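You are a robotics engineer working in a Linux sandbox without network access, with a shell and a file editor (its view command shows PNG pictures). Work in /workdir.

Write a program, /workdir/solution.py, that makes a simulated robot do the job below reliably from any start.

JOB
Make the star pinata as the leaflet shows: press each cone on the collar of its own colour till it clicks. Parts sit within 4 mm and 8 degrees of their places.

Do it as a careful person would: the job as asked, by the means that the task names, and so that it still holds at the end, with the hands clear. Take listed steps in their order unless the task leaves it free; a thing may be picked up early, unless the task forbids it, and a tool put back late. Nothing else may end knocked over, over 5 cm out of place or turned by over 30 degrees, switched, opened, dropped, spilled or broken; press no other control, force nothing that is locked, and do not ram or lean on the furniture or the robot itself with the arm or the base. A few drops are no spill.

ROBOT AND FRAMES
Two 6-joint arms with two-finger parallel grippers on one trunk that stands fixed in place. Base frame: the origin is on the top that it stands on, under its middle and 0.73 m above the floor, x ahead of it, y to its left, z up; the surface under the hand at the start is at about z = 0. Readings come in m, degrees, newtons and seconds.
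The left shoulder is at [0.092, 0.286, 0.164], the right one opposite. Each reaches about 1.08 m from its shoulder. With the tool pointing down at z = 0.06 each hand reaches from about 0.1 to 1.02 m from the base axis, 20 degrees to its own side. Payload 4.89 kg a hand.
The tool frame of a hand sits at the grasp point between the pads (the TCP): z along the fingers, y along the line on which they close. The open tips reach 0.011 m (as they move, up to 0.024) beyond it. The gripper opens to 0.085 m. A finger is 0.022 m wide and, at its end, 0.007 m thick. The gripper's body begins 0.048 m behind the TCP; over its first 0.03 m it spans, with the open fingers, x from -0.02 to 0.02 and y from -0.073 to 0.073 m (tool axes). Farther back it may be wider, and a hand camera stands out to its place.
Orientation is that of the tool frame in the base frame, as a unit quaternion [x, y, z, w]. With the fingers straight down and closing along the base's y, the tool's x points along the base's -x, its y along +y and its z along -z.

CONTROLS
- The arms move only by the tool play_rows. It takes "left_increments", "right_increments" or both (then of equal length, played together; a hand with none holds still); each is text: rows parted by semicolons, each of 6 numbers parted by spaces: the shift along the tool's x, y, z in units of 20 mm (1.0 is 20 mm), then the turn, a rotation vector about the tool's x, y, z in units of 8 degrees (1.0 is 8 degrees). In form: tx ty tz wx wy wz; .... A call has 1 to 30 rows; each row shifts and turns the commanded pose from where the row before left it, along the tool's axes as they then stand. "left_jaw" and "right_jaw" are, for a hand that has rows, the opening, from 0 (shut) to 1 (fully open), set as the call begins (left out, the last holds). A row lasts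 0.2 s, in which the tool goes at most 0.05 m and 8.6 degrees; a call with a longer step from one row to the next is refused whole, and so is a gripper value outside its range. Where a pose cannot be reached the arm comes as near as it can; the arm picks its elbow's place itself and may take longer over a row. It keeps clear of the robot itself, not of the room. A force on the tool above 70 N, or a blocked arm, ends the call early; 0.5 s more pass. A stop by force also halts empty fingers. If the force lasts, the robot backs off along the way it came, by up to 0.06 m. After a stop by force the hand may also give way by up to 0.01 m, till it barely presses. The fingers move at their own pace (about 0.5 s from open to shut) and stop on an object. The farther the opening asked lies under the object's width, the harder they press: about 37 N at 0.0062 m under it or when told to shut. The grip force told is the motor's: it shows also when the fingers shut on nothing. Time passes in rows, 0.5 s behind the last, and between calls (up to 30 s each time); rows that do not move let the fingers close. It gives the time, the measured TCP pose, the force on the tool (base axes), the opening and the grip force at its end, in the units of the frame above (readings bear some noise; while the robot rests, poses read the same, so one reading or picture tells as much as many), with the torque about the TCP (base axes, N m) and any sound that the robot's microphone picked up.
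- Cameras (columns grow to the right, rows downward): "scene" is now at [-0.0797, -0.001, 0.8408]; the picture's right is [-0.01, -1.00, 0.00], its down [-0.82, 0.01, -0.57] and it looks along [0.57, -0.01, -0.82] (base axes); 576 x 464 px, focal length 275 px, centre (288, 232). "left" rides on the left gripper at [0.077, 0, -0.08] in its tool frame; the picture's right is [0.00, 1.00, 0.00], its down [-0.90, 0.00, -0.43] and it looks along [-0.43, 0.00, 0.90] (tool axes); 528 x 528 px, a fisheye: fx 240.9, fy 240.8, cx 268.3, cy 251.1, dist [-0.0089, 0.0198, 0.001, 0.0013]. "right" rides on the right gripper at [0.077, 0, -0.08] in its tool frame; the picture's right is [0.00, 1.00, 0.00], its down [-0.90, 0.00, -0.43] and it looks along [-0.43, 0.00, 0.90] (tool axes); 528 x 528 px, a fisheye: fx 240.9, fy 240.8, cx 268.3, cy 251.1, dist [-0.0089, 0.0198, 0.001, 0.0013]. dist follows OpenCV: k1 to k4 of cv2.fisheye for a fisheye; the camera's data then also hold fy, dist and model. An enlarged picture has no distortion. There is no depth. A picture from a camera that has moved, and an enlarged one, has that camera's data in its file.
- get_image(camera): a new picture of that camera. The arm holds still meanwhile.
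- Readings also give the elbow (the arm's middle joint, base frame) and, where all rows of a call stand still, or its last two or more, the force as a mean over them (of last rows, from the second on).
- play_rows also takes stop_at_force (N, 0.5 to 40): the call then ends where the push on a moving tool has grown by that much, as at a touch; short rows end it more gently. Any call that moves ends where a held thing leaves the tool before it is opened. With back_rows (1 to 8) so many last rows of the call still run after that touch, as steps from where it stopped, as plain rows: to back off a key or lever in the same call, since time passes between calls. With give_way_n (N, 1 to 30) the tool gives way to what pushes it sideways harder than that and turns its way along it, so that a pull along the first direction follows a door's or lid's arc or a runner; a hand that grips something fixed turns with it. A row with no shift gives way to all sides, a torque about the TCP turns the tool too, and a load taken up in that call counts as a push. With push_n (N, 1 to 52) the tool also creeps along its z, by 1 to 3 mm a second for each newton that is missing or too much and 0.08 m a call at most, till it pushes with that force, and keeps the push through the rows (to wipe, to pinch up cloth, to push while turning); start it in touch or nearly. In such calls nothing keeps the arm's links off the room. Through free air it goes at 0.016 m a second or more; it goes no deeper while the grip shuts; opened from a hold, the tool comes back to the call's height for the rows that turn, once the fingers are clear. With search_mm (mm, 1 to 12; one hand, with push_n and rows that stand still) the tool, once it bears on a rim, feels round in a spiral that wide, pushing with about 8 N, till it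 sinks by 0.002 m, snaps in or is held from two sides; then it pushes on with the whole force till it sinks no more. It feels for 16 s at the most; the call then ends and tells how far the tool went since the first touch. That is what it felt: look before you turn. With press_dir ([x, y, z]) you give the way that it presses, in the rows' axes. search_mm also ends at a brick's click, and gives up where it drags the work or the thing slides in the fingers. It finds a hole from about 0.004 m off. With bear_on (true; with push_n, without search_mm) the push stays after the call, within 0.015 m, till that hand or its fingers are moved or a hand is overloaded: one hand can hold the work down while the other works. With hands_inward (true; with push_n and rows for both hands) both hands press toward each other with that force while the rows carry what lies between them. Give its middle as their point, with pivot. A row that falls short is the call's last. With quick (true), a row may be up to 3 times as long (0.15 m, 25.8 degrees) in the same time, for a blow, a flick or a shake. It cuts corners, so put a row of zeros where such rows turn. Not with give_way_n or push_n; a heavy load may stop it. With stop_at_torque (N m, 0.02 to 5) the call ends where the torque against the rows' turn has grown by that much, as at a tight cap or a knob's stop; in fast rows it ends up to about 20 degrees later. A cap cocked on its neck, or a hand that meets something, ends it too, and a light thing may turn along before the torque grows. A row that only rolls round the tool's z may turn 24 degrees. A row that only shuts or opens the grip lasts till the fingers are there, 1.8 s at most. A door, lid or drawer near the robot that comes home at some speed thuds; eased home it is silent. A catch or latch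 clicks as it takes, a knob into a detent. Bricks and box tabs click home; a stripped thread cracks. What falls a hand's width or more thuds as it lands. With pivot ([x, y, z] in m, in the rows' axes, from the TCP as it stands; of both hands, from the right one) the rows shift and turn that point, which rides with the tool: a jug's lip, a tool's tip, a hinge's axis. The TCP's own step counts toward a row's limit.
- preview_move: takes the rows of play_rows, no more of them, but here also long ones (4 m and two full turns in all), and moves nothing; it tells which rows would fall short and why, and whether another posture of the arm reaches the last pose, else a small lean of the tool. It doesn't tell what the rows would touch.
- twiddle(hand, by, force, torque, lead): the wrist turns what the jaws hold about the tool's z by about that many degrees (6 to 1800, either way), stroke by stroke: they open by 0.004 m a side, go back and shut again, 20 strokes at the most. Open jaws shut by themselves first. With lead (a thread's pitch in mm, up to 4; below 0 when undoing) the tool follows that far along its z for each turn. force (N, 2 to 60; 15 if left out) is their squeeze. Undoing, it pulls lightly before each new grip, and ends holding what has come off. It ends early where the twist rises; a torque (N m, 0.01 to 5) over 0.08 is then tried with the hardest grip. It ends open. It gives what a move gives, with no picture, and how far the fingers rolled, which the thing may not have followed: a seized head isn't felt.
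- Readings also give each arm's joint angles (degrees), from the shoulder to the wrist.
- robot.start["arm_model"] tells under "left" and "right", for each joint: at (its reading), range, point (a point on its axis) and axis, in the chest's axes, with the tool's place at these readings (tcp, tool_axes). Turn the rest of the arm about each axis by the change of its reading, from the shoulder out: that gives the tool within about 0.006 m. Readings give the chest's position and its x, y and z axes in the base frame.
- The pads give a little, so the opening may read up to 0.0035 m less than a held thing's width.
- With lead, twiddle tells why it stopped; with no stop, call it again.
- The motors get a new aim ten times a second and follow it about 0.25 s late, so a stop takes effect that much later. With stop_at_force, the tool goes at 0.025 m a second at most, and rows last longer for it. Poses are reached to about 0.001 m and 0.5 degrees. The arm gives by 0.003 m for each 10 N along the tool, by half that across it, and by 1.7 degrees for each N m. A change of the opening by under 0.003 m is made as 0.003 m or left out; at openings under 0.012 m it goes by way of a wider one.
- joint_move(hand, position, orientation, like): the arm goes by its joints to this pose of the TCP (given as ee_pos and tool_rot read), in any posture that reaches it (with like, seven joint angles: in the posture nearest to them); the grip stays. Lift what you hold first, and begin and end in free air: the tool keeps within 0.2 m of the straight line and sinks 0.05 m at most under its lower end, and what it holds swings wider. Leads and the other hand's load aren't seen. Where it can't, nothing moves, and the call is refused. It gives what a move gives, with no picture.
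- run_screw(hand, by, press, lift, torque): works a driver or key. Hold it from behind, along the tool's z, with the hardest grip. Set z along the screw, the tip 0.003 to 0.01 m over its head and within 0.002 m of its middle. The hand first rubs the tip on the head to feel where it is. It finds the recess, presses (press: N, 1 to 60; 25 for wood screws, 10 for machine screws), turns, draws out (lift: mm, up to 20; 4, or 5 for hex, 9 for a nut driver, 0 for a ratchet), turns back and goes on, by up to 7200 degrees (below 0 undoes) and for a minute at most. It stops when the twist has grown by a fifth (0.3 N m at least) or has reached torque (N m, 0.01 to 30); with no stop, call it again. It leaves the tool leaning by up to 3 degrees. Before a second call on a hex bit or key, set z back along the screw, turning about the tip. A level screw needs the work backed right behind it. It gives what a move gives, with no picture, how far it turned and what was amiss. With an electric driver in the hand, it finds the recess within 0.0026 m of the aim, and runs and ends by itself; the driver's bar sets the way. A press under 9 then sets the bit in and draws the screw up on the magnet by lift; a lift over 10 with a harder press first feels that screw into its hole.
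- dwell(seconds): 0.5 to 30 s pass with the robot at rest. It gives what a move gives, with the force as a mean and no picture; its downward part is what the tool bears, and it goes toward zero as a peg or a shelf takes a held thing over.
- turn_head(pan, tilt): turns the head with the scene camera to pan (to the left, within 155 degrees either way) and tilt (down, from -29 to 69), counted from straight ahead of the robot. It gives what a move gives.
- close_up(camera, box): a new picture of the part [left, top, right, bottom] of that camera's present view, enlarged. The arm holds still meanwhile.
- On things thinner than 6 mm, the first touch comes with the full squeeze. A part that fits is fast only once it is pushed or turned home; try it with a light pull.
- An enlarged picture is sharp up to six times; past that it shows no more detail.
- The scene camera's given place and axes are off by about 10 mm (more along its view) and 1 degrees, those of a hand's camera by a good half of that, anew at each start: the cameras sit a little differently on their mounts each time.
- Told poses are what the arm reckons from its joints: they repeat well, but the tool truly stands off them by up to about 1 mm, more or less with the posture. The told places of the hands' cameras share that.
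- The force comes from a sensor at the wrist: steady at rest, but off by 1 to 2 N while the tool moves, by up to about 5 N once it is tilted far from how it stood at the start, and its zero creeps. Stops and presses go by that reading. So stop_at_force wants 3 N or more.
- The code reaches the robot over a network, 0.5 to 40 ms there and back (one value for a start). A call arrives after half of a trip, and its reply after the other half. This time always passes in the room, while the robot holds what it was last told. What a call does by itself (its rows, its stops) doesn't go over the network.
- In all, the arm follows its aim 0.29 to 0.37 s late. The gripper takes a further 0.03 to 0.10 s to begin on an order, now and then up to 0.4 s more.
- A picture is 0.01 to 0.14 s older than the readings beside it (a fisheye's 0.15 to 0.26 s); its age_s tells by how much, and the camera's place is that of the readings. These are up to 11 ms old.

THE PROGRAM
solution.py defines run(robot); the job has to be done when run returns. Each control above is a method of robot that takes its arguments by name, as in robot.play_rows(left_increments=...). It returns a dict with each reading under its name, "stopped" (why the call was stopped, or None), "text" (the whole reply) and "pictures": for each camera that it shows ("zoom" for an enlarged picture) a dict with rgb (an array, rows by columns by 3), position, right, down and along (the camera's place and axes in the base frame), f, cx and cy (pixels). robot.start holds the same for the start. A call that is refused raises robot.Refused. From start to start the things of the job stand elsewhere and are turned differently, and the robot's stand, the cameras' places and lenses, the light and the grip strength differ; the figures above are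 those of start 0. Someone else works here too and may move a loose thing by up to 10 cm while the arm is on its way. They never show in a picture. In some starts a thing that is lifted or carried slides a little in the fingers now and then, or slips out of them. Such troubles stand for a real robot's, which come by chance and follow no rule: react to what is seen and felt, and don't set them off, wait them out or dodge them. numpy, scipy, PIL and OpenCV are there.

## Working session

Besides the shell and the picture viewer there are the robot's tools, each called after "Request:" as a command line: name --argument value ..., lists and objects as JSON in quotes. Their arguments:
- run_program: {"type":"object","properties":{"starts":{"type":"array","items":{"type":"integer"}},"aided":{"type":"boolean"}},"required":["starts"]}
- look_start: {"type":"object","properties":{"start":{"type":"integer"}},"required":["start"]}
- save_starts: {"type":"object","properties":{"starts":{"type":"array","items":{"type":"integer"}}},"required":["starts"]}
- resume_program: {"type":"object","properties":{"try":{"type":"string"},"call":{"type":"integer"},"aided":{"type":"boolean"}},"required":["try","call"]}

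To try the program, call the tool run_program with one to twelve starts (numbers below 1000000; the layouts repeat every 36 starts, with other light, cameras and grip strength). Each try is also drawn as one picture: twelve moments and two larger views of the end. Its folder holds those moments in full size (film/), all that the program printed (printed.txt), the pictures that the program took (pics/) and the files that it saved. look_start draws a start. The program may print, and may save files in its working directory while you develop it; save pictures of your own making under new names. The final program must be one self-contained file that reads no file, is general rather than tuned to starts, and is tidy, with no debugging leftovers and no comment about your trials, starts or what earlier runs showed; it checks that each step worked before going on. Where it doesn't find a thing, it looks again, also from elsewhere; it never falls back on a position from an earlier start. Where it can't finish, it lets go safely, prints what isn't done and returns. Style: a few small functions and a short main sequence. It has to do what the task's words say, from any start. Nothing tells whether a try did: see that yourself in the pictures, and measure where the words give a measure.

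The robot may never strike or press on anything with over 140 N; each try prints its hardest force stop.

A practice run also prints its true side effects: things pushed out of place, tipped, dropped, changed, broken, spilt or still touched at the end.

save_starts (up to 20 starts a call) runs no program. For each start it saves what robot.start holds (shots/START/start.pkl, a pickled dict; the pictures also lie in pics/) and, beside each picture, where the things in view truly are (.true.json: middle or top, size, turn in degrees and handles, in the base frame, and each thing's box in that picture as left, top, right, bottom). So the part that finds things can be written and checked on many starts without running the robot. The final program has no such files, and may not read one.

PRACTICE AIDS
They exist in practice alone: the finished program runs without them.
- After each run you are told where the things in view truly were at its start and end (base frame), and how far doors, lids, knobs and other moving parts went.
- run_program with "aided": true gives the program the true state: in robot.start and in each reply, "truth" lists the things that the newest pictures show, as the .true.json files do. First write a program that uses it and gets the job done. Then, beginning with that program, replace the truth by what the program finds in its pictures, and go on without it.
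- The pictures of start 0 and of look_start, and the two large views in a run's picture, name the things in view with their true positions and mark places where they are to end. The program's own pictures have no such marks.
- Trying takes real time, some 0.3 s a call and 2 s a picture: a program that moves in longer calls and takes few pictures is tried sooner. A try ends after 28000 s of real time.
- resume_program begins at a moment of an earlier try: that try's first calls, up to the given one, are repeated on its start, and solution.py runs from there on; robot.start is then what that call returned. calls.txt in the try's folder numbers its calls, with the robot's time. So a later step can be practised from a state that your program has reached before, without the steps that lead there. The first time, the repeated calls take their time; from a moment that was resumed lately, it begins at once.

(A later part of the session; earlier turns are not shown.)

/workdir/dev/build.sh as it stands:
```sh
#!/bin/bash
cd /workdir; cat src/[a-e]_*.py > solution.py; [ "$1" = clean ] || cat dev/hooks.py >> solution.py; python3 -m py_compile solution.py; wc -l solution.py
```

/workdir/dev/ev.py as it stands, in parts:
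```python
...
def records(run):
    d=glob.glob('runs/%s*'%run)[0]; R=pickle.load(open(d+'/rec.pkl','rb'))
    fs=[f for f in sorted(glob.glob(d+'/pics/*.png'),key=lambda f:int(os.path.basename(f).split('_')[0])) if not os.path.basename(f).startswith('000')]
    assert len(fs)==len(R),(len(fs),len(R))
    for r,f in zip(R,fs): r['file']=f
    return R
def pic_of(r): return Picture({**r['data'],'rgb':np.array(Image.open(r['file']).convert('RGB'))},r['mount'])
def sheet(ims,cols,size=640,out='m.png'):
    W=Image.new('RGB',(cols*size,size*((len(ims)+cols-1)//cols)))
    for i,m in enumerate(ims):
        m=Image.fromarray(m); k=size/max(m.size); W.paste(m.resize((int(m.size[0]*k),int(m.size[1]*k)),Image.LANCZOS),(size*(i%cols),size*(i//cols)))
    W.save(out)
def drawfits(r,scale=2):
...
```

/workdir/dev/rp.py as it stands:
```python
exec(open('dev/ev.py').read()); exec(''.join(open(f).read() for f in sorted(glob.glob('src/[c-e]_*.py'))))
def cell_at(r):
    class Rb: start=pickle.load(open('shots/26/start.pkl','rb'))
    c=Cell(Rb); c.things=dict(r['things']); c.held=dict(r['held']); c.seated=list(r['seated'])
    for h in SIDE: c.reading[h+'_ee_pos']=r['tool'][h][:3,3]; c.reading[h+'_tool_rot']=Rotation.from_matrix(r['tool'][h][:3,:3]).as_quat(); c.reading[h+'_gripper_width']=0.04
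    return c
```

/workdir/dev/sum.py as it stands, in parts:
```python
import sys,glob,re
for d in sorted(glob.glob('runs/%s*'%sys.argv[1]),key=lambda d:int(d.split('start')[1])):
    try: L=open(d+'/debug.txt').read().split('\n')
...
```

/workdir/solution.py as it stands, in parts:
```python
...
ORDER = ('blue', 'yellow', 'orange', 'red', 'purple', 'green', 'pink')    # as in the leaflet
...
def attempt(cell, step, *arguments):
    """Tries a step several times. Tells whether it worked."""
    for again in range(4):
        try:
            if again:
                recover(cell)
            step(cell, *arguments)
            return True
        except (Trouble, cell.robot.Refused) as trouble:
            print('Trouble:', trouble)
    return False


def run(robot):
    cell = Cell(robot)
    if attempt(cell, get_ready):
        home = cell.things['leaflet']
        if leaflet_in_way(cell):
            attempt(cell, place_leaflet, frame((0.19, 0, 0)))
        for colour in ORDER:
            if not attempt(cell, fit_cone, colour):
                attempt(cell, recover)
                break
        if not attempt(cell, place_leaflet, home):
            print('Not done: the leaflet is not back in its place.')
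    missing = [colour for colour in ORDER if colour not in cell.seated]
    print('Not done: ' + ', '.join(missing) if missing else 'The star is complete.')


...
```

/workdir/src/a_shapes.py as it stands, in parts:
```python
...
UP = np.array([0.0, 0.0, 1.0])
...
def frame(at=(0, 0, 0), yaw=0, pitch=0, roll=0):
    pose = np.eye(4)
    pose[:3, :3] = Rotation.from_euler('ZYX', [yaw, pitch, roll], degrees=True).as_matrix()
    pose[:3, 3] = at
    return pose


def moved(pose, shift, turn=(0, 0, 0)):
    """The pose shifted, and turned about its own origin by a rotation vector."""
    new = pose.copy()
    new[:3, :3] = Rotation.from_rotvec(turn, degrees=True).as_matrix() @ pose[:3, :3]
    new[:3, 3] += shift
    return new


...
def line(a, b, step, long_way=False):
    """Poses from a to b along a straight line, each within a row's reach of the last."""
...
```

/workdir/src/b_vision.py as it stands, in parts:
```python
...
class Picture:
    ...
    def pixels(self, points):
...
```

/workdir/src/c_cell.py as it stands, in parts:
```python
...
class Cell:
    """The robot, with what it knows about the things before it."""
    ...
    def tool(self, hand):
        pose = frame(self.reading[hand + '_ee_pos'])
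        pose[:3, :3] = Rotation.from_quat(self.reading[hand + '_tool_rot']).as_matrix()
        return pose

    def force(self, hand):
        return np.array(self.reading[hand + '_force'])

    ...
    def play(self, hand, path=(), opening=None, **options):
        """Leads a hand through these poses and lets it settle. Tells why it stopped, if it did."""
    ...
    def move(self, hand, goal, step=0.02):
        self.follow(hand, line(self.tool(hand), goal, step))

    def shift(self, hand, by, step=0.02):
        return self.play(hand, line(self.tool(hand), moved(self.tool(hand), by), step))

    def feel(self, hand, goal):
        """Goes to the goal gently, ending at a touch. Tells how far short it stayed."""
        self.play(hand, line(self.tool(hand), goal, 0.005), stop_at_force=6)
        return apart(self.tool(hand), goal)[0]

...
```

```bash
cd /workdir && cat > /tmp/t.py <<'E'
exec(open('dev/rp.py').read())
import re
for s in (17,1,2,3,5,7,10,19,22,24,35):
    R=records('018_start%d'%s); txt=open('runs/018_start%d/debug.txt'%s).read(); txt=txt[txt.index('fit_cone pink'):]
    for m in list(re.finditer(r'fit p(\d+) line_up ball[^\n]*\n[^\n]*push_home left[^\n]*\n((?:[^\n]*(?:     push_home|#\d+ (?:None|stopped))[^\n]*\n)+)',txt))[:5 if s==17 else 1]:
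        r=R[int(m.group(1))]; T=r['tool']['left']; cone=np.array(r['truth']['pink']['centre']); ball=np.array(r['truth']['ball']['centre'])
        rows=[(np.array(eval(a))/1000,np.array(b.split(),float)) for a,b in re.findall(r'push_home (\([^)]*\)) F \[([^\]]*)\]',m.group(2))]
        print(s,'hand dir %.0f'%np.degrees(np.arctan2(T[1,2],T[0,2])),'lean %.0f'%np.degrees(np.arcsin(-T[2,2])),' '.join('%.1f@%.0f'%(1000*(p[2]+cone[2]-T[2,3]),f[2]) for p,f in rows[:9]),'lat',(1000*(rows[0][0]+cone-T[:3,3]-ball))[:2].round(1))
E
python3 /tmp/t.py; grep -n "" runs/018_start17/calls.txt | sed -n '306,310p'; grep -nE "#[0-9]+ [a-zN]" runs/018_start17/debug.txt | head -9 | cut -c1-120
```

```text
17 hand dir -46 lean 30 201.7@6 201.4@10 200.8@16 200.3@18 200.2@22 200.0@29 199.8@33 199.7@39 199.4@43 lat [-0.8  1.3]
306:306 589.5 s get_image
307:307 590.9 s play_rows
308:308 593.5 s play_rows
309:309 594.7 s play_rows
310:310 596.0 s play_rows
28:   90    #36 stopped in row 9 (left hand): the force on the tool changed by as much as was asked {}
53:  164    #72 None {'heard': 'snap'}
84:  241    #113 None {'heard': 'snap'}
115:  317    #154 None {'heard': 'snap'}
146:  377    #190 None {'heard': 'snap'}
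179:  459    #234 None {'heard': 'snap'}
216:  539    #278 None {'heard': 'snap'}
242:  591    #308 stopped in row 10 (left hand): the force on the tool changed by as much as was asked {}
264:  622    #331 stopped in row 6 (left hand): the force on the tool changed by as much as was asked {}Traceback (most recent call last):
  File "/tmp/t.py", line 8, in <module>
    print(s,'hand dir %.0f'%np.degrees(np.arctan2(T[1,2],T[0,2])),'lean %.0f'%np.degrees(np.arcsin(-T[2,2])),' '.join('%.1f@%.0f'%(1000*(p[2]+cone[2]-T[2,3]),f[2]) for p,f in rows[:9]),'lat',(1000*(rows[0][0]+cone-T[:3,3]-ball))[:2].round(1))
                                                                                                                                                                                                      ~~~~^^^
IndexError: list index out of range
```

```bash
cd /workdir && sed -i 's/^        print(s,/        if rows: print(s,/' /tmp/t.py && python3 /tmp/t.py;  sed -n '258,268p' runs/018_start17/debug.txt | cut -c1-120
```

```text
17 hand dir -46 lean 30 201.7@6 201.4@10 200.8@16 200.3@18 200.2@22 200.0@29 199.8@33 199.7@39 199.4@43 lat [-0.8  1.3]
17 hand dir -46 lean 29 200.3@5 200.1@9 199.9@15 199.7@19 199.6@23 199.4@30 199.5@34 199.3@40 199.2@44 lat [-1.5  0.8]
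17 hand dir -47 lean 31 202.4@6 201.8@11 201.3@14 200.4@17 199.4@21 199.2@26 199.1@30 198.9@37 198.9@41 lat [-1.6  2.4]
17 hand dir -48 lean 29 199.7@4 199.6@10 199.5@14 199.3@20 199.2@24 198.9@31 198.8@36 198.7@40 198.6@46 lat [-1.7 -0. ]
1 hand dir -31 lean 30 163.0@6 162.8@10 162.7@14 161.8@17 lat [54.3 66.7]
2 hand dir -15 lean 30 197.0@4 196.2@8 196.0@12 195.5@16 195.0@21 lat [2.6 2.7]
3 hand dir -31 lean 29 196.4@9 196.3@14 196.0@20 195.3@22 lat [-0.7 -0.8]
5 hand dir -31 lean 30 196.7@4 196.6@8 196.4@14 195.5@16 lat [-0.6 -1.3]
7 hand dir -31 lean 31 196.7@7 196.6@11 195.5@16 lat [-0.9  0. ]
19 hand dir -30 lean 31 196.5@11 196.3@17 196.2@20 195.2@23 lat [-0.5  0.7]
22 hand dir -14 lean 18 197.5@3 197.0@7 196.5@12 196.0@15 lat [ 1.3 -1.7]
24 hand dir -15 lean 30 197.7@6 196.9@11 196.7@15 196.4@19 195.6@22 lat [0.1 1.6]
35 hand dir -28 lean 30 196.7@5 196.5@11 196.4@16 196.4@20 195.1@24 lat [ 0.6 -0.9]
  614     relax (612.8,-39.6,188.2) F [-1.5  1.8  6.7] other [-0.5  0.7  0.3] w 0.0372 41.8
  615     relax (612.8,-39.8,188.3) F [0.7 1.2 1.4] other [-0.6  0.6  0.5] w 0.0372 42.0
  618 line_up left #326
  620   fit p70 line_up pink 0.89 moved (1.6,0.4,-0.9) (-0.0,0.9,1.2) err(1.9,-2.6,0.3) tilt 1.5/4
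  620   fit p71 line_up ball 0.54 moved (0.0,0.1,0.2) (-0.1,-0.2,-0.6) err(0.1,0.2,-1.2) yaw 0.1
  622 push_home left #330
  622    #331 stopped in row 6 (left hand): the force on the tool changed by as much as was asked {}
  625 line_up left #332
  627   fit p72 line_up pink 0.92 moved (-0.6,0.1,1.9) (-0.0,-2.1,0.1) err(1.2,-1.8,0.6) tilt 2.5/1
  627   fit p73 line_up ball 0.56 moved (0.3,0.0,0.1) (0.0,-0.1,0.1) err(0.3,0.4,-1.2) yaw 0.2
  628 push_home left #336
```

```bash
cd /workdir && cat > /tmp/t.py <<'E'
exec(open('dev/ev.py').read())
Q=records('018_start17'); P=records('018_start3')
for i in (1,14,61,68,70,112): print(i,Q[i]['who'],{k:v for k,v in Q[i]['truth'].get('pink',{}).items() if k!='name'},Q[i]['truth'].get('ball'))
print([ (r['truth']['pink'],r['truth']['ball']) for r in P if r['who']=='line_up'][-1])
print(set(n for r in Q for n in r['truth']))
raw=lambda r:np.array(Image.open(r['file']).convert('RGB'))
def crop(r,name,d):
    p=pic_of(r); c=p.pixels(np.array(r['truth'][name]['centre'])).astype(int); im=raw(r); return im[max(0,c[1]-d):c[1]+d,max(0,c[0]-d):c[0]+d]
sheet([drawfits(Q[11]),drawfits(Q[13]),drawfits(Q[14]),crop(Q[61],'pink',40),crop(Q[61],'ball',50),raw(Q[66])],3,520)
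E
python3 /tmp/t.py
```

```text
1 survey {'centre': [0.579, 0.005, 0.027], 'size': [0.055, 0.055, 0.131], 'yaw': 101.0, 'tilt': 98, 'foot_top_z': [-0.01, 0.063]} {'name': 'pinata ball', 'centre': [0.441, -0.071, 0.068], 'size': [0.147, 0.147, 0.118], 'yaw': -147.0, 'tilt': 0, 'foot_top_z': [0.009, 0.127]}
14 pick_up {'centre': [0.579, 0.005, 0.078], 'size': [0.055, 0.055, 0.131], 'yaw': 96.0, 'tilt': 98, 'foot_top_z': [0.041, 0.114]} {'name': 'pinata ball', 'centre': [0.441, -0.071, 0.068], 'size': [0.147, 0.147, 0.118], 'yaw': -147.0, 'tilt': 0, 'foot_top_z': [0.009, 0.127]}
61 survey {'centre': [0.456, 0.437, 0.017], 'size': [0.055, 0.055, 0.131], 'yaw': -78.0, 'tilt': 98, 'foot_top_z': [-0.03, 0.064]} {'name': 'pinata ball', 'centre': [0.615, -0.044, 0.068], 'size': [0.147, 0.147, 0.118], 'yaw': 30.0, 'tilt': 0, 'foot_top_z': [0.009, 0.127]}
68 line_up {'centre': [0.609, -0.041, 0.237], 'size': [0.055, 0.055, 0.131], 'yaw': -177.0, 'tilt': 2, 'foot_top_z': [0.17, 0.305]} {'name': 'pinata ball', 'centre': [0.615, -0.044, 0.068], 'size': [0.147, 0.147, 0.118], 'yaw': 30.0, 'tilt': 0, 'foot_top_z': [0.009, 0.127]}
70 line_up {'centre': [0.614, -0.042, 0.239], 'size': [0.055, 0.055, 0.131], 'yaw': -176.0, 'tilt': 4, 'foot_top_z': [0.171, 0.306]} {'name': 'pinata ball', 'centre': [0.615, -0.044, 0.068], 'size': [0.147, 0.147, 0.118], 'yaw': 29.0, 'tilt': 0, 'foot_top_z': [0.009, 0.127]}
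112 place_leaflet {'centre': [0.618, 0.392, 0.017], 'size': [0.055, 0.055, 0.131], 'yaw': -58.0, 'tilt': 98, 'foot_top_z': [-0.03, 0.064]} {'name': 'pinata ball', 'centre': [0.614, -0.045, 0.068], 'size': [0.147, 0.147, 0.118], 'yaw': 20.0, 'tilt': 0, 'foot_top_z': [0.009, 0.127]}
({'name': 'pink cone', 'centre': [0.611, -0.047, 0.237], 'size': [0.055, 0.055, 0.131], 'yaw': 170.0, 'tilt': 0, 'foot_top_z': [0.172, 0.303]}, {'name': 'pinata ball', 'centre': [0.612, -0.048, 0.068], 'size': [0.147, 0.147, 0.118], 'yaw': 29.0, 'tilt': 0, 'foot_top_z': [0.009, 0.127]})
{'board', 'red', 'yellow', 'blue', 'leaflet', 'milk fudge', 'purple', 'coconut bar', 'orange', 'ball', 'pink', 'green'}
```

View /workdir/m.png

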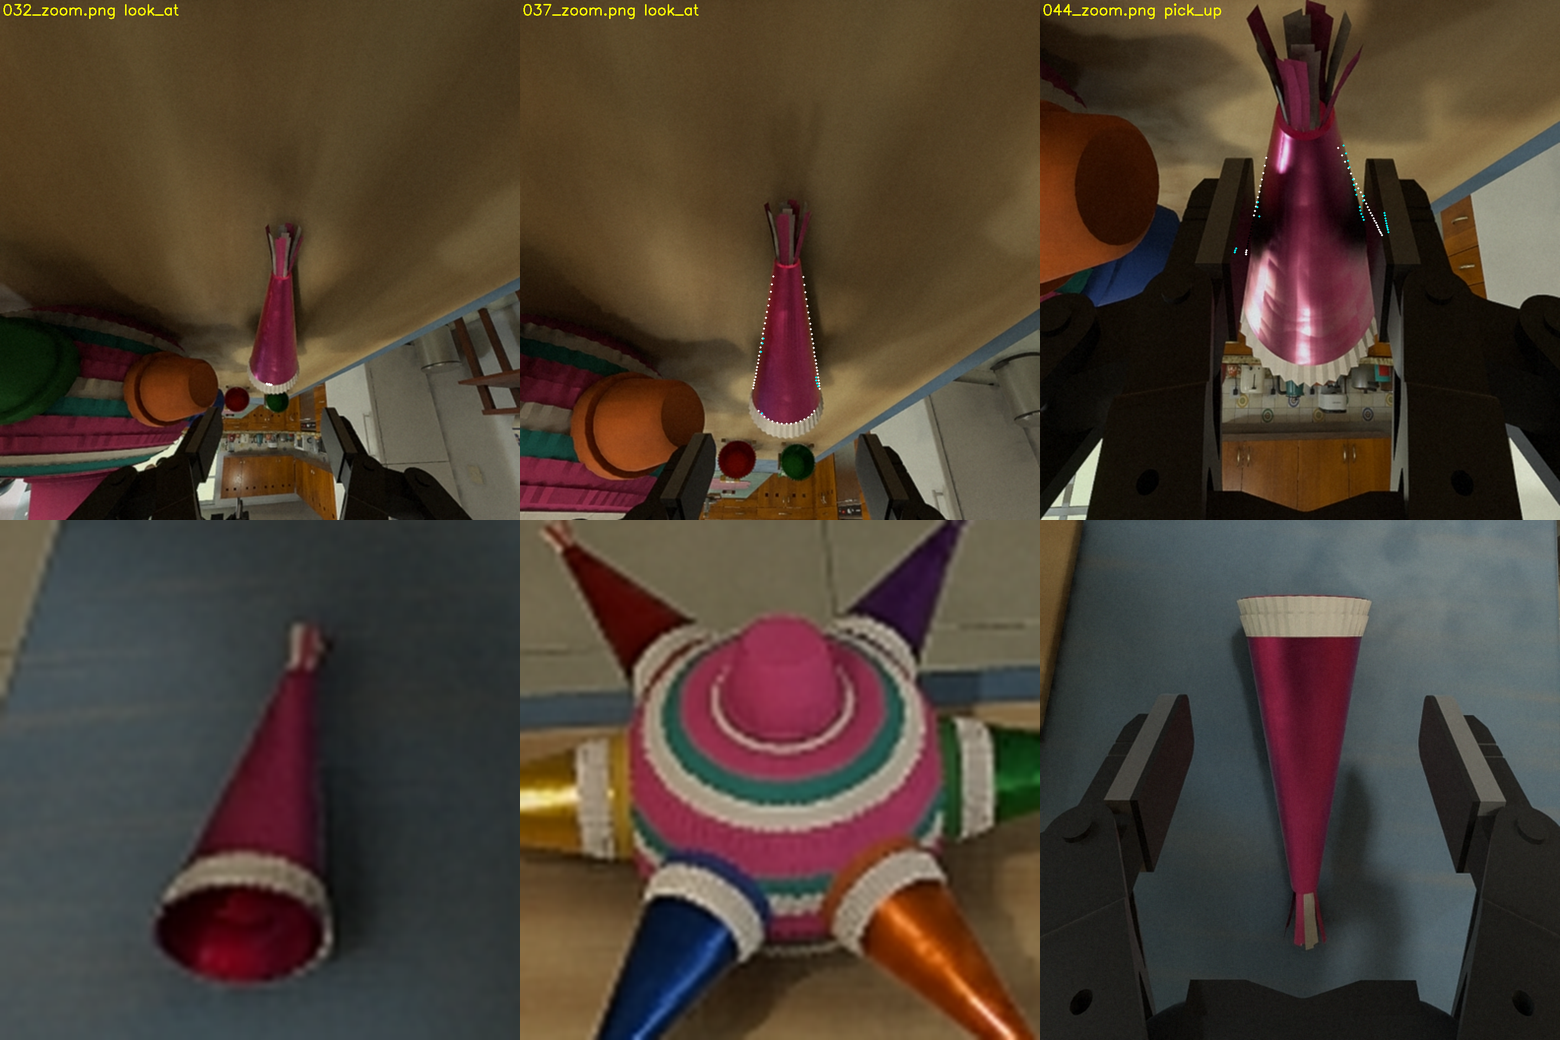

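```bash
cd /workdir && cat src/a_shapes.py src/b_vision.py src/c_cell.py > solution.py && cat >> solution.py <<'E'
def run(robot):
    robot.start.setdefault('pictures',{})
    c=Cell(robot); h='left'; T0=c.tool(h); idle=c.force(h)
    def truth():
        t={t['name']:t for t in robot.get_image(camera='left')['truth']}
        return t['pink cone'],t['pinata ball']
    p,b=truth(); print(p,b); ax=np.array(p['centre'])
    for turn in (0,-4,-8,-12,-16,-20,5,10,15,20,25):
        T=frame(ax,turn)@frame(-ax)@T0
        c.move(h,moved(T,-0.025*UP),0.01)
        c.feel(h,moved(T,-0.046*UP))
        for _ in range(3):
            if (c.force(h)-idle)[2]>8: break
            c.shift(h,-0.0015*UP)
        p,b=truth()
        print(turn,'tcp z %.1f'%(1000*c.tool(h)[2,3]),c.force(h),c.reading['left_moment'],p['centre'],p['yaw'],p['tilt'],'ball',b['centre'],b['yaw'],b['tilt'],c.heard)
        if 'snap' in c.heard: break
        c.move(h,moved(T,-0.025*UP),0.01)
E
```

```text
(no output)
```

Request:
resume_program --try "018_start17" --call 307 --aided true

```text
start 17: the program ran to its end; ended at 680 s after 78 calls; force stops 0; side effects: pinata cone pink is still touched; picture: runs/019_start17/film.png
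truly, at the start (base frame, m): pinata ball middle [0.441, -0.071, 0.068], turned -147.0 degrees; red cone middle [0.565, -0.341, 0.037], turned 90.0 degrees; yellow cone middle [0.655, 0.245, 0.037], turned 90.0 degrees; blue cone middle [0.475, 0.245, 0.037], turned 90.0 degrees; orange cone middle [0.565, 0.245, 0.037], turned 90.0 degrees; green cone middle [0.655, -0.341, 0.037], turned 90.0 degrees; purple cone middle [0.475, -0.341, 0.037], turned 90.0 degrees; pink cone middle [0.579, 0.005, 0.027], turned 101.0 degrees; pinata board middle [0.535, -0.048, 0.019], turned 90.0 degrees
truly, at the end (base frame, m): pinata ball middle [0.614, -0.043, 0.068], turned 30.0 degrees; red cone middle [0.738, 0.03, 0.067], turned 120.0 degrees; yellow cone middle [0.613, 0.101, 0.067], turned -180.0 degrees; blue cone middle [0.489, 0.028, 0.067], turned -119.0 degrees; orange cone middle [0.49, -0.115, 0.067], turned -60.0 degrees; green cone middle [0.615, -0.187, 0.067], turned 0.0 degrees; purple cone middle [0.739, -0.114, 0.067], turned 60.0 degrees; pink cone middle [0.611, -0.04, 0.208], turned -152.0 degrees; pinata board middle [0.535, -0.048, 0.019], turned 90.0 degrees; pinata leaflet middle [0.191, 0.026, 0.133], turned 81.0 degrees; coconut bar middle [0.56, -0.741, 0.009], turned 5.0 degrees
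{'name': 'pink cone', 'centre': [0.613, -0.041, 0.237], 'size': [0.055, 0.055, 0.131], 'yaw': -177.0, 'tilt': 2, 'foot_top_z': [0.171, 0.304]} {'name': 'pinata ball', 'centre': [0.615, -0.044, 0.068], 'size': [0.147, 0.147, 0.118], 'yaw': 30.0, 'tilt': 0, 'foot_top_z': [0.009, 0.127]}
0 tcp z 191.5 [-0.3 -0.7  7.3] [0.11, 0.06, -0.09] [0.612, -0.041, 0.201] -177.0 3 ball [0.614, -0.043, 0.068] 30.0 0 
-4 tcp z 192.8 [ 0.7 -1.3  9. ] [-0.03, 0.14, -0.16] [0.611, -0.04, 0.202] 179.0 4 ball [0.614, -0.044, 0.068] 29.0 0 
-8 tcp z 193.3 [ 1.  -1.3  9.1] [-0.02, 0.13, -0.2] [0.611, -0.04, 0.203] 175.0 4 ball [0.614, -0.043, 0.068] 29.0 0 
-12 tcp z 193.0 [ 0.9 -1.9  9.6] [0.02, 0.08, -0.15] [0.612, -0.04, 0.202] 171.0 4 ball [0.614, -0.043, 0.068] 29.0 0 
-16 tcp z 192.0 [ 0.9 -1.2  9.1] [0.0, 0.08, -0.2] [0.612, -0.04, 0.201] 167.0 3 ball [0.614, -0.043, 0.068] 30.0 0 
-20 tcp z 193.0 [3.6 0.9 6.2] [0.06, -0.18, -0.13] [0.612, -0.038, 0.202] 163.0 5 ball [0.614, -0.043, 0.068] 30.0 0 
5 tcp z 191.8 [ 1.6 -2.3  9.5] [-0.02, 0.19, -0.17] [0.612, -0.041, 0.201] -172.0 3 ball [0.614, -0.043, 0.068] 30.0 0 
10 tcp z 191.8 [ 2.4 -1.4  8.7] [0.05, 0.12, -0.16] [0.612, -0.041, 0.201] -167.0 2 ball [0.614, -0.043, 0.068] 31.0 0 
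15 tcp z 192.5 [ 2.7 -1.2  9.9] [0.09, 0.14, -0.13] [0.612, -0.04, 0.202] -162.0 3 ball [0.614, -0.043, 0.068] 31.0 0 
20 tcp z 192.4 [ 1.5 -1.2 10.3] [0.17, 0.2, -0.05] [0.611, -0.041, 0.202] -157.0 3 ball [0.614, -0.043, 0.068] 31.0 0 
25 tcp z 191.9 [ 1.6 -1.4  9.9] [0.17, 0.17, -0.07] [0.611, -0.041, 0.201] -152.0 3 ball [0.614, -0.043, 0.068] 30.0 0
```

```bash
cd /workdir && cat src/a_shapes.py src/b_vision.py src/c_cell.py > solution.py && cat >> solution.py <<'E'
def run(robot):
    robot.start.setdefault('pictures',{})
    c=Cell(robot); h='left'; T0=c.tool(h); idle=c.force(h)
    def show(tag):
        t={t['name']:t for t in robot.get_image(camera='left')['truth']}; p,b=t['pink cone'],t['pinata ball']
        print(tag,(1000*c.tool(h)[:3,3]).round(1),c.force(h),p['centre'],p['tilt'],'ball',b['centre'],b['tilt'],c.heard)
    def press(n):
        for _ in range(8):
            if (c.force(h)-idle)[2]>n or 'snap' in c.heard: break
            c.shift(h,-0.0015*UP)
    for mode in ('shift','rock'):
        c.move(h,moved(T0,-0.025*UP),0.01)
        c.feel(h,moved(T0,-0.046*UP)); press(7); show('down')
        T=moved(c.tool(h),-0.002*UP); pv=np.r_[0.613,-0.042,0.145]
        for a in (0,90,180,270,0):
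            d=np.array([np.cos(np.radians(a)),np.sin(np.radians(a)),0])
            G=moved(T,0.005*d) if mode=='shift' else frame(pv)@moved(np.eye(4),0,4*np.cross(UP,d))@frame(-pv)@T
            c.play(h,line(c.tool(h),G,0.005)); show('%s %d'%(mode,a))
        c.play(h,line(c.tool(h),T,0.005)); show('back')
        press(12); show('pressed')
        if 'snap' in c.heard: break
    press(25); show('end')
E
```

```text
(no output)
```

Request:
resume_program --try "018_start17" --call 307 --aided true

```text
start 17: the program ran to its end; ended at 623 s after 40 calls; force stops 0; side effects: pinata cone pink is still touched; picture: runs/020_start17/film.png
truly, at the start (base frame, m): pinata ball middle [0.441, -0.071, 0.068], turned -147.0 degrees; red cone middle [0.565, -0.341, 0.037], turned 90.0 degrees; yellow cone middle [0.655, 0.245, 0.037], turned 90.0 degrees; blue cone middle [0.475, 0.245, 0.037], turned 90.0 degrees; orange cone middle [0.565, 0.245, 0.037], turned 90.0 degrees; green cone middle [0.655, -0.341, 0.037], turned 90.0 degrees; purple cone middle [0.475, -0.341, 0.037], turned 90.0 degrees; pink cone middle [0.579, 0.005, 0.027], turned 101.0 degrees; pinata board middle [0.535, -0.048, 0.019], turned 90.0 degrees
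truly, at the end (base frame, m): pinata ball middle [0.612, -0.04, 0.068], turned 25.0 degrees; red cone middle [0.742, 0.021, 0.067], turned 115.0 degrees; yellow cone middle [0.625, 0.104, 0.067], turned 175.0 degrees; blue cone middle [0.494, 0.043, 0.067], turned -125.0 degrees; orange cone middle [0.481, -0.1, 0.067], turned -65.0 degrees; green cone middle [0.599, -0.183, 0.067], turned -5.0 degrees; purple cone middle [0.73, -0.122, 0.067], turned 55.0 degrees; pink cone middle [0.614, -0.04, 0.199], turned -177.0 degrees; pinata board middle [0.535, -0.048, 0.019], turned 90.0 degrees; pinata leaflet middle [0.191, 0.026, 0.133], turned 81.0 degrees; coconut bar middle [0.56, -0.741, 0.009], turned 5.0 degrees
down [609.  -37.2 191.6] [ 0.1 -1.4  9.4] [0.612, -0.041, 0.201] 4 ball [0.614, -0.043, 0.068] 0 
shift 0 [612.1 -36.6 191.1] [-4.  -1.2 11.9] [0.615, -0.041, 0.201] 2 ball [0.615, -0.043, 0.069] 1 
shift 90 [609.9 -33.9 191.2] [-1.8 -5.8 16.1] [0.613, -0.038, 0.201] 3 ball [0.614, -0.042, 0.069] 1 
shift 180 [606.  -35.9 190.7] [ 4.4 -3.5 16.5] [0.609, -0.039, 0.2] 4 ball [0.613, -0.042, 0.069] 1 
shift 270 [609.  -38.8 189.5] [ 2.7  4.3 17.7] [0.612, -0.043, 0.199] 1 ball [0.613, -0.043, 0.068] 0 
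shift 0 [611.2 -38.8 189.4] [-4.9  1.7 18.2] [0.616, -0.044, 0.199] 2 ball [0.614, -0.043, 0.068] 0 
back [610.1 -38.9 189.3] [ 0.2 -3.1 18.8] [0.614, -0.044, 0.199] 1 ball [0.614, -0.043, 0.068] 0 
pressed [610.1 -38.9 189.3] [ 0.2 -3.1 18.8] [0.614, -0.044, 0.199] 1 ball [0.614, -0.043, 0.068] 0 
down [608.8 -35.7 189.4] [0.  1.2 9. ] [0.613, -0.04, 0.199] 1 ball [0.612, -0.04, 0.068] 0 
rock 0 [611.2 -35.8 189.7] [-2.2  1.1 15.4] [0.616, -0.04, 0.199] 3 ball [0.612, -0.04, 0.068] 0 
rock 90 [609.2 -33.9 188.7] [ 0.8 -2.4 19. ] [0.614, -0.039, 0.199] 2 ball [0.611, -0.04, 0.068] 0 
rock 180 [605.5 -35.3 188.3] [-0.4 -0.7 21.3] [0.609, -0.04, 0.199] 1 ball [0.611, -0.04, 0.068] 0 
rock 270 [608.1 -36.9 188.7] [-4.7  5.1 22.5] [0.611, -0.04, 0.199] 1 ball [0.612, -0.039, 0.068] 0 
rock 0 [611.6 -36.  188.3] [-5.8  3.8 23.6] [0.615, -0.039, 0.199] 2 ball [0.612, -0.039, 0.068] 0 
back [609.6 -35.7 187.5] [-0.6  3.7 24.7] [0.614, -0.04, 0.199] 1 ball [0.612, -0.04, 0.068] 0 
pressed [609.6 -35.7 187.5] [-0.6  3.7 24.7] [0.614, -0.04, 0.199] 1 ball [0.612, -0.04, 0.068] 0 
end [609.7 -35.7 187.5] [-2.5  4.  27.1] [0.614, -0.04, 0.199] 1 ball [0.612, -0.04, 0.068] 0
```

```bash
cd /workdir && cat src/a_shapes.py src/b_vision.py src/c_cell.py > solution.py && cat >> solution.py <<'E'
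def run(robot):
    robot.start.setdefault('pictures',{})
    c=Cell(robot); h='left'; T0=c.tool(h); idle=c.force(h)
    def truth():
        t={t['name']:t for t in robot.get_image(camera='left')['truth']}
        return t['pink cone'],t['pinata ball']
    p,b=truth(); ax=np.array(b['centre']); T0=moved(T0,[0.002,-0.003,0])
    for turn in (0,-5,-10,-15,-20,-25,-30,-35,-40,-45,5,10,15):
        T=frame(ax,turn)@frame(-ax)@T0
        c.move(h,moved(T,-0.025*UP),0.01)
        c.feel(h,moved(T,-0.046*UP))
        for _ in range(4):
            if (c.force(h)-idle)[2]>7: break
            c.shift(h,-0.0015*UP)
        p,b=truth()
        print(turn,'tcp z %.1f'%(1000*c.tool(h)[2,3]),c.force(h),p['centre'],p['yaw'],p['tilt'],'ball',b['centre'],b['yaw'],c.heard)
        if 'snap' in c.heard: break
        c.move(h,moved(T,-0.025*UP),0.01)
E
```

```text
(no output)
```

Request:
resume_program --try "018_start17" --call 307 --aided true

```text
start 17: the program ran to its end; ended at 688 s after 84 calls; force stops 0; side effects: pinata cone pink is still touched; picture: runs/021_start17/film.png
truly, at the start (base frame, m): pinata ball middle [0.441, -0.071, 0.068], turned -147.0 degrees; red cone middle [0.565, -0.341, 0.037], turned 90.0 degrees; yellow cone middle [0.655, 0.245, 0.037], turned 90.0 degrees; blue cone middle [0.475, 0.245, 0.037], turned 90.0 degrees; orange cone middle [0.565, 0.245, 0.037], turned 90.0 degrees; green cone middle [0.655, -0.341, 0.037], turned 90.0 degrees; purple cone middle [0.475, -0.341, 0.037], turned 90.0 degrees; pink cone middle [0.579, 0.005, 0.027], turned 101.0 degrees; pinata board middle [0.535, -0.048, 0.019], turned 90.0 degrees
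truly, at the end (base frame, m): pinata ball middle [0.614, -0.043, 0.068], turned 30.0 degrees; red cone middle [0.739, 0.029, 0.067], turned 120.0 degrees; yellow cone middle [0.614, 0.101, 0.067], turned -180.0 degrees; blue cone middle [0.489, 0.029, 0.067], turned -120.0 degrees; orange cone middle [0.49, -0.115, 0.067], turned -60.0 degrees; green cone middle [0.614, -0.187, 0.067], turned 0.0 degrees; purple cone middle [0.739, -0.115, 0.067], turned 60.0 degrees; pink cone middle [0.613, -0.043, 0.206], turned -162.0 degrees; pinata board middle [0.535, -0.048, 0.019], turned 90.0 degrees; pinata leaflet middle [0.191, 0.026, 0.133], turned 81.0 degrees; coconut bar middle [0.56, -0.741, 0.009], turned 5.0 degrees
0 tcp z 189.9 [0.3 1.3 8.5] [0.615, -0.045, 0.2] -177.0 1 ball [0.615, -0.044, 0.068] 30.0 
-5 tcp z 191.2 [1.  0.8 9.6] [0.615, -0.044, 0.201] 178.0 1 ball [0.615, -0.044, 0.068] 30.0 
-10 tcp z 190.2 [ 0.7  1.5 10.4] [0.615, -0.044, 0.2] 173.0 0 ball [0.615, -0.044, 0.068] 30.0 
-15 tcp z 190.0 [ 0.6  0.8 10.2] [0.614, -0.044, 0.199] 168.0 1 ball [0.615, -0.044, 0.068] 30.0 
-20 tcp z 189.8 [-0.1  1.3  8.3] [0.614, -0.044, 0.199] 163.0 1 ball [0.614, -0.044, 0.068] 30.0 
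-25 tcp z 190.4 [0.3 0.9 8.5] [0.615, -0.044, 0.2] 158.0 1 ball [0.615, -0.043, 0.068] 30.0 
-30 tcp z 190.8 [1.2 1.  8.2] [0.615, -0.044, 0.201] 153.0 1 ball [0.615, -0.043, 0.068] 30.0 
-35 tcp z 190.3 [0.3 1.7 8.2] [0.614, -0.044, 0.2] 148.0 1 ball [0.614, -0.043, 0.068] 29.0 
-40 tcp z 189.2 [-0.2  1.6  8.3] [0.615, -0.043, 0.199] 143.0 1 ball [0.615, -0.043, 0.068] 30.0 
-45 tcp z 192.5 [-0.4  1.2  8.6] [0.614, -0.043, 0.2] 138.0 0 ball [0.615, -0.043, 0.068] 30.0 
5 tcp z 191.2 [2.1 1.2 9.5] [0.614, -0.043, 0.199] -172.0 1 ball [0.614, -0.043, 0.068] 29.0 
10 tcp z 192.4 [0.9 0.9 8.2] [0.614, -0.043, 0.2] -167.0 0 ball [0.614, -0.043, 0.068] 30.0 
15 tcp z 193.8 [1.3 0.8 9. ] [0.614, -0.044, 0.202] -162.0 1 ball [0.614, -0.043, 0.068] 30.0
```

```bash
cd /workdir && dev/build.sh && python3 - <<'E'
s=open('solution.py').read()
s=s.replace("        for colour in ORDER:\n            if not attempt(cell, fit_cone","        for colour in ('pink',):\n            if not attempt(cell, fit_cone").replace("for again in range(4)","for again in range(2)").replace("if not attempt(cell, place_leaflet, home):","if 0:")
open('solution.py','w').write(s)
E
```

```text
1046 solution.py
```

Request:
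run_program --starts '[17,53,89]' --aided true

```text
start 17: the program ran to its end; ended at 284 s after 147 calls; force stops 0; side effects: pinata cone pink broken; picture: runs/022_start17/film.png
truly, at the start (base frame, m): pinata ball middle [0.441, -0.071, 0.068], turned -147.0 degrees; red cone middle [0.565, -0.341, 0.037], turned 90.0 degrees; yellow cone middle [0.655, 0.245, 0.037], turned 90.0 degrees; blue cone middle [0.475, 0.245, 0.037], turned 90.0 degrees; orange cone middle [0.565, 0.245, 0.037], turned 90.0 degrees; green cone middle [0.655, -0.341, 0.037], turned 90.0 degrees; purple cone middle [0.475, -0.341, 0.037], turned 90.0 degrees; pink cone middle [0.579, 0.005, 0.027], turned 101.0 degrees; pinata board middle [0.535, -0.048, 0.019], turned 90.0 degrees
truly, at the end (base frame, m): pinata ball middle [0.44, -0.069, 0.068], turned -148.0 degrees; red cone middle [0.564, -0.341, 0.036], turned 180.0 degrees; yellow cone middle [0.653, 0.244, 0.036], turned -1.0 degrees; blue cone middle [0.474, 0.245, 0.036], turned 0.0 degrees; orange cone middle [0.564, 0.245, 0.036], turned 0.0 degrees; green cone middle [0.654, -0.341, 0.036], turned 180.0 degrees; purple cone middle [0.474, -0.341, 0.036], turned 180.0 degrees; pink cone middle [0.61, 0.375, 0.016], turned -83.0 degrees; pinata board middle [0.535, -0.048, 0.019], turned 90.0 degrees; coconut bar middle [0.56, -0.741, 0.009], turned 5.0 degrees
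Trouble: the pink cone does not keep still
Trouble: the pink cone does not click
Not done: blue, yellow, orange, red, purple, green, pink

start 53: the program ran to its end; ended at 328 s after 180 calls; force stops 0; side effects: none; picture: runs/022_start53/film.png
truly, at the start (base frame, m): pinata ball middle [0.441, -0.071, 0.068], turned -147.0 degrees; red cone middle [0.565, -0.341, 0.037], turned 90.0 degrees; yellow cone middle [0.655, 0.245, 0.037], turned 90.0 degrees; blue cone middle [0.475, 0.245, 0.037], turned 90.0 degrees; orange cone middle [0.565, 0.245, 0.037], turned 90.0 degrees; green cone middle [0.655, -0.341, 0.037], turned 90.0 degrees; purple cone middle [0.475, -0.341, 0.037], turned 90.0 degrees; pink cone middle [0.579, 0.005, 0.027], turned 101.0 degrees; pinata board middle [0.535, -0.048, 0.019], turned 90.0 degrees
truly, at the end (base frame, m): pinata ball middle [0.439, -0.073, 0.068], turned -141.0 degrees; red cone middle [0.564, -0.341, 0.036], turned -179.0 degrees; yellow cone middle [0.654, 0.245, 0.036], turned -1.0 degrees; blue cone middle [0.473, 0.245, 0.036], turned -1.0 degrees; orange cone middle [0.563, 0.245, 0.036], turned -1.0 degrees; green cone middle [0.654, -0.341, 0.036], turned -179.0 degrees; purple cone middle [0.474, -0.341, 0.036], turned -179.0 degrees; pink cone middle [0.611, 0.39, 0.017], turned 83.0 degrees; pinata board middle [0.535, -0.048, 0.019], turned 90.0 degrees; coconut bar middle [0.56, -0.741, 0.009], turned 5.0 degrees
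Trouble: the pink cone does not click
Trouble: the pink cone does not click
Not done: blue, yellow, orange, red, purple, green, pink

start 89: the program ran to its end; ended at 164 s after 73 calls; force stops 0; side effects: none; picture: runs/022_start89/film.png
truly, at the start (base frame, m): pinata ball middle [0.441, -0.071, 0.068], turned -147.0 degrees; red cone middle [0.565, -0.341, 0.037], turned 90.0 degrees; yellow cone middle [0.655, 0.246, 0.037], turned 90.0 degrees; blue cone middle [0.475, 0.246, 0.037], turned 90.0 degrees; orange cone middle [0.565, 0.246, 0.037], turned 90.0 degrees; green cone middle [0.655, -0.341, 0.037], turned 90.0 degrees; purple cone middle [0.475, -0.341, 0.037], turned 90.0 degrees; pink cone middle [0.579, 0.005, 0.027], turned 101.0 degrees; pinata board middle [0.535, -0.048, 0.019], turned 90.0 degrees
truly, at the end (base frame, m): pinata ball middle [0.441, -0.071, 0.068], turned -147.0 degrees; red cone middle [0.565, -0.341, 0.037], turned 90.0 degrees; yellow cone middle [0.655, 0.246, 0.037], turned 90.0 degrees; blue cone middle [0.475, 0.246, 0.037], turned 90.0 degrees; orange cone middle [0.565, 0.246, 0.037], turned 90.0 degrees; green cone middle [0.655, -0.341, 0.037], turned 90.0 degrees; purple cone middle [0.475, -0.341, 0.037], turned 90.0 degrees; pink cone middle [0.441, -0.071, 0.196], turned 167.0 degrees; pinata board middle [0.535, -0.048, 0.019], turned 90.0 degrees; coconut bar middle [0.56, -0.741, 0.009], turned 5.0 degrees
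Not done: blue, yellow, orange, red, purple, green
```

```bash
cd /workdir && cat > dev/depth.py <<'E'
exec(open('dev/rp.py').read())
import re
for d in sorted(glob.glob('runs/%s*'%sys.argv[1])):
    R=records(d[5:]); txt=open(d+'/debug.txt').read()
    if 'fit_cone pink' not in txt: continue
    txt=txt[txt.index('fit_cone pink'):]
    for m in list(re.finditer(r'fit p(\d+) line_up ball[^\n]*\n[^\n]*push_home (?:left|right)[^\n]*\n((?:[^\n]*(?:     push_home|#\d+ (?:None|stopped))[^\n]*\n)+)',txt))[:4]:
        r=R[int(m.group(1))]; T=r['tool'][list(r['held'])[0]]; cone=np.array(r['truth']['pink']['centre']); ball=np.array(r['truth']['ball']['centre'])
        rows=[(np.array(eval(a))/1000,np.array(b.split(),float)) for a,b in re.findall(r'push_home (\([^)]*\)) F \[([^\]]*)\]',m.group(2))]
        if rows: print(d[9:],'dir %.0f'%np.degrees(np.arctan2(T[1,2],T[0,2])),'roll %.0f'%((r['truth']['pink']['yaw']-r['truth']['ball']['yaw'])%360),' '.join('%.1f@%.0f'%(1000*(p[2]+cone[2]-T[2,3]),f[2]) for p,f in rows[:6]),'lat',(1000*(rows[0][0]+cone-T[:3,3]-ball))[:2].round(1),'snap' in m.group(2))
E
python3 dev/depth.py 022; python3 dev/depth.py 018_start17
```

```text
start17 dir -57 roll 316 204.9@5 204.2@11 203.2@13 202.2@18 201.9@21 201.7@30 lat [-0.9  2.3] False
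start17 dir -56 roll 315 204.0@4 203.4@10 202.5@14 202.0@18 201.8@25 201.7@30 lat [-1.2  1.1] False
start17 dir -56 roll 313 202.8@6 202.1@11 201.9@17 201.6@21 201.4@28 201.1@33 lat [-1.9  1.2] False
start53 dir -73 roll 209 197.7@3 197.5@11 197.3@16 197.2@22 196.8@29 196.6@34 lat [-0.1  0.2] False
start53 dir -73 roll 208 197.1@8 196.9@14 196.8@22 196.6@27 196.5@32 196.0@40 lat [ 0.6 -0.1] False
start53 dir -72 roll 207 197.0@6 196.8@14 196.6@19 196.4@27 196.2@32 196.1@37 lat [-0.3  0.2] False
start53 dir -70 roll 209 197.2@3 196.9@11 196.9@15 196.7@20 196.6@25 196.4@32 lat [-0.2  1. ] False
start89 dir -58 roll 314 197.0@9 196.2@12 195.6@20 lat [ 0.8 -1. ] True
start17 dir -46 roll 153 201.7@6 201.4@10 200.8@16 200.3@18 200.2@22 200.0@29 lat [-0.8  1.3] False
start17 dir -46 roll 154 200.3@5 200.1@9 199.9@15 199.7@19 199.6@23 199.4@30 lat [-1.5  0.8] False
start17 dir -47 roll 153 202.4@6 201.8@11 201.3@14 200.4@17 199.4@21 199.2@26 lat [-1.6  2.4] False
```

```bash
cd /workdir && for d in runs/022_start17 runs/022_start53 runs/022_start89 runs/018_start17; do echo == $d; grep -A1 -E "pick_up (left|right) pink|look_at pink" $d/debug.txt | grep -E "look_at pink" | head -0; awk '/pick_up (left|right) pink/{p=1} p&&/  width/{print; p=0} /look_at pink/{print} /#[0-9]+ [a-zN]/&&!/snap|changed by/{print} /push_home (left|right)/{if(m)print m; m=""} /     push_home/{m=$0} /TROUBLE in fit/{print}' $d/debug.txt | cut -c1-125 | head -16; done; for s in 1 2 3 5 7 10 19 24 35; do echo -n "$s: "; awk '/pick_up (left|right) pink/{p=1} p&&/  width/{printf "%s %s | ",$3,$4; p=0} /     push_home/{m=$(NF-1)" "$NF} END{print m}' runs/018_start$s/debug.txt; done
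```

```text
== runs/022_start17
   96   spot p13 look_at pink [0.94, 0.94] (582,-21,46) -83 err(3.9,-36.5,18.0) tilt 92.9/98
  105   spot p14 look_at pink [0.65, 0.28] (584,-30,56) 101 err(3.2,-24.8,28.1) tilt 97.4/98
  107   spot p15 look_at pink [0.51, 0.15] (588,-47,65) 101 err(7.5,-41.8,37.3) tilt 91.6/98
  110   spot p16 look_at pink [0.32, 0.8] (582,-8,36) 101 err(0.9,-3.0,7.1) tilt 102.5/98
  110   TROUBLE in fit_cone the pink cone does not keep still
  123   spot p18 look_at pink [0.97, 0.39] (581,-4,28) 101 err(-0.1,0.9,0.0) tilt 97.9/98
  128    #54 None {'heard': 'crack'}
  129   width 0.0324 36.6 off (-0.2,-0.4,0.4) F [0.  0.9 0.7]
  155   spot p20 look_at pink [0.97, 0.38] (614,370,13) 7 err(-0.5,0.2,-5.3) tilt 95.0/97
  158   spot p21 look_at pink [0.96, 0.37] (615,371,11) 7 err(0.1,0.8,-6.5) tilt 94.1/97
  165   width 0.036 24.9 off (0.0,0.2,10.7) F [-0.5 -0.3 -0.2]
  202     push_home (438.9,-65.8,185.9) F [ 1.4  1.4 55.3] other [-0.8  0.8 -0.3] w 0.0372 41.2
  230     push_home (435.0,-65.1,185.4) F [ 1.6  0.3 59.1] other [-0.7  0.7 -0.1] w 0.0377 41.4
  264   TROUBLE in fit_cone the pink cone does not click
== runs/022_start53
   57   spot p11 look_at pink [0.37, 0.96] (581,-4,28) 102 err(-0.1,0.6,-0.4) tilt 98.5/98
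   64   width 0.034 33.4 off (0.1,0.3,-0.3) F [-3.2 -2.1 -1.6]
   89   spot p13 look_at pink [0.97, 0.32] (607,400,17) -6 err(0.8,0.3,-1.5) tilt 97.0/98
   91   spot p14 look_at pink [0.96, 0.35] (607,400,14) -7 err(0.8,0.1,-3.8) tilt 96.3/98
   97   width 0.0363 30.8 off (1.1,0.4,4.7) F [ 1.8  1.2 15. ]
  126     push_home (437.8,-65.2,185.6) F [-5.2 -6.7 57.8] other [-1.   0.6  0.2] w 0.0375 33.7
  152     push_home (437.4,-64.3,185.0) F [-4.3 -6.  52.6] other [-0.9  0.5  0.1] w 0.0375 33.8
  185   TROUBLE in fit_cone the pink cone does not click
  211   spot p23 look_at pink [0.93, 0.31] (602,385,13) 0 err(0.6,0.6,-4.7) tilt 95.7/98
  217   width 0.0361 24.5 off (1.5,0.2,6.7) F [ 1.4  0.4 14.9]
  178     push_home (436.5,-64.6,184.4) F [-2.  -5.5 57.2] other [-1.2  0.5  0.1] w 0.0375 34.4
  250     push_home (436.0,-65.6,185.2) F [-2.7 -3.4 58.2] other [-1.4  0.3  0. ] w 0.0375 39.7
  276     push_home (435.3,-64.9,184.4) F [-3.2 -6.4 60.3] other [-1.3 -0.1  0.1] w 0.0375 39.6
  308   TROUBLE in fit_cone the pink cone does not click
== runs/022_start89
   90   spot p13 look_at pink [0.93, 0.31] (582,-5,28) 101 err(1.0,0.3,-0.2) tilt 98.3/98
   96   width 0.0359 27.8 off (-0.9,-1.2,0.1) F [ 0.  -1.1  0.3]
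  121   spot p15 look_at pink [0.99, 0.35] (605,374,17) 7 err(0.7,0.1,-0.8) tilt 96.8/98
  128   width 0.0372 27.6 off (0.6,0.1,0.7) F [ 0.7 -1.7  2.7]
== runs/018_start17
   63   spot p11 look_at pink [0.95, 1.0] (582,-21,46) -81 err(4.3,-36.2,18.1) tilt 92.6/98
   66   spot p12 look_at pink [1.0, 0.43] (581,-2,29) 101 err(-0.2,2.7,0.3) tilt 97.3/98
   70   spot p13 look_at pink [0.95, 0.45] (581,-3,29) 101 err(0.3,1.8,1.6) tilt 94.9/98
   77   width 0.0307 24.2 off (-0.3,0.6,1.6) F [-1.1  0.5  5.4]
  165     push_home (613.5,81.0,68.4) F [-1.1 21.1 -0.4] other [ -0.9 -18.8  -0.2] w 0.0365 26.8
  242     push_home (611.0,88.0,66.3) F [ 0.3 18.2 -0.4] other [ -1.2 -15.6  -0.1] w 0.036 27.3
  318     push_home (608.3,82.9,67.6) F [-0.9 20.9 -1.6] other [  0.  -18.9   0.2] w 0.036 27.8
  378     push_home (613.8,-174.7,67.1) F [  0.  -18.3  -0.3] other [-0.9 16.7  1.8] w 0.036 26.7
  460     push_home (616.6,-173.3,65.6) F [ -0.9 -19.   -0.7] other [-0.7 18.1  0.7] w 0.036 27.3
  569   spot p65 look_at pink [0.96, 0.38] (446,437,14) 5 err(0.0,0.9,-4.3) tilt 96.3/98
  571   spot p66 look_at pink [0.97, 0.38] (445,437,14) 5 err(-0.3,0.8,-3.7) tilt 96.2/98
  578   width 0.036 31.9 off (1.7,0.6,4.8) F [ 1.5  0.6 12.7]
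  540     push_home (615.6,-172.2,66.1) F [ -0.7 -18.4  -2.3] other [ 0.2 17.8 -0.2] w 0.0365 28.0
  610     push_home (610.4,-38.6,187.5) F [ 2.7 -1.9 57.5] other [-0.6  0.9  0.4] w 0.0372 41.7
  653   TROUBLE in fit_cone the pink cone does not click
  677   spot p75 look_at pink [0.28, 0.56] (636,391,44) 23 err(-24.9,-9.3,26.9) tilt 91.2/98
1: 0.0393 42.8 | 0.0376 29.3 | 0.0383 32.1
2: 0.038 28.7 | 0.038 29.1 | 0.0389 29.8
3: 0.0376 27.4 | 0.0372 27.0 | 0.038 27.1
5: 0.0371 25.7 | 0.0374 30.8 | 0.0385 32.7
7: 0.0379 27.6 | 0.0377 28.2 | 0.0384 29.1
10: 0.0376 24.2 | 0.0376 31.0 | 0.0384 34.2
19: 0.0377 25.9 | 0.0387 26.4 | 0.0395 26.6
24: 0.0369 26.5 | 0.0369 28.2 | 0.0375 29.3
35: 0.0371 26.1 | 0.0371 30.5 | 0.0377 31.9
```

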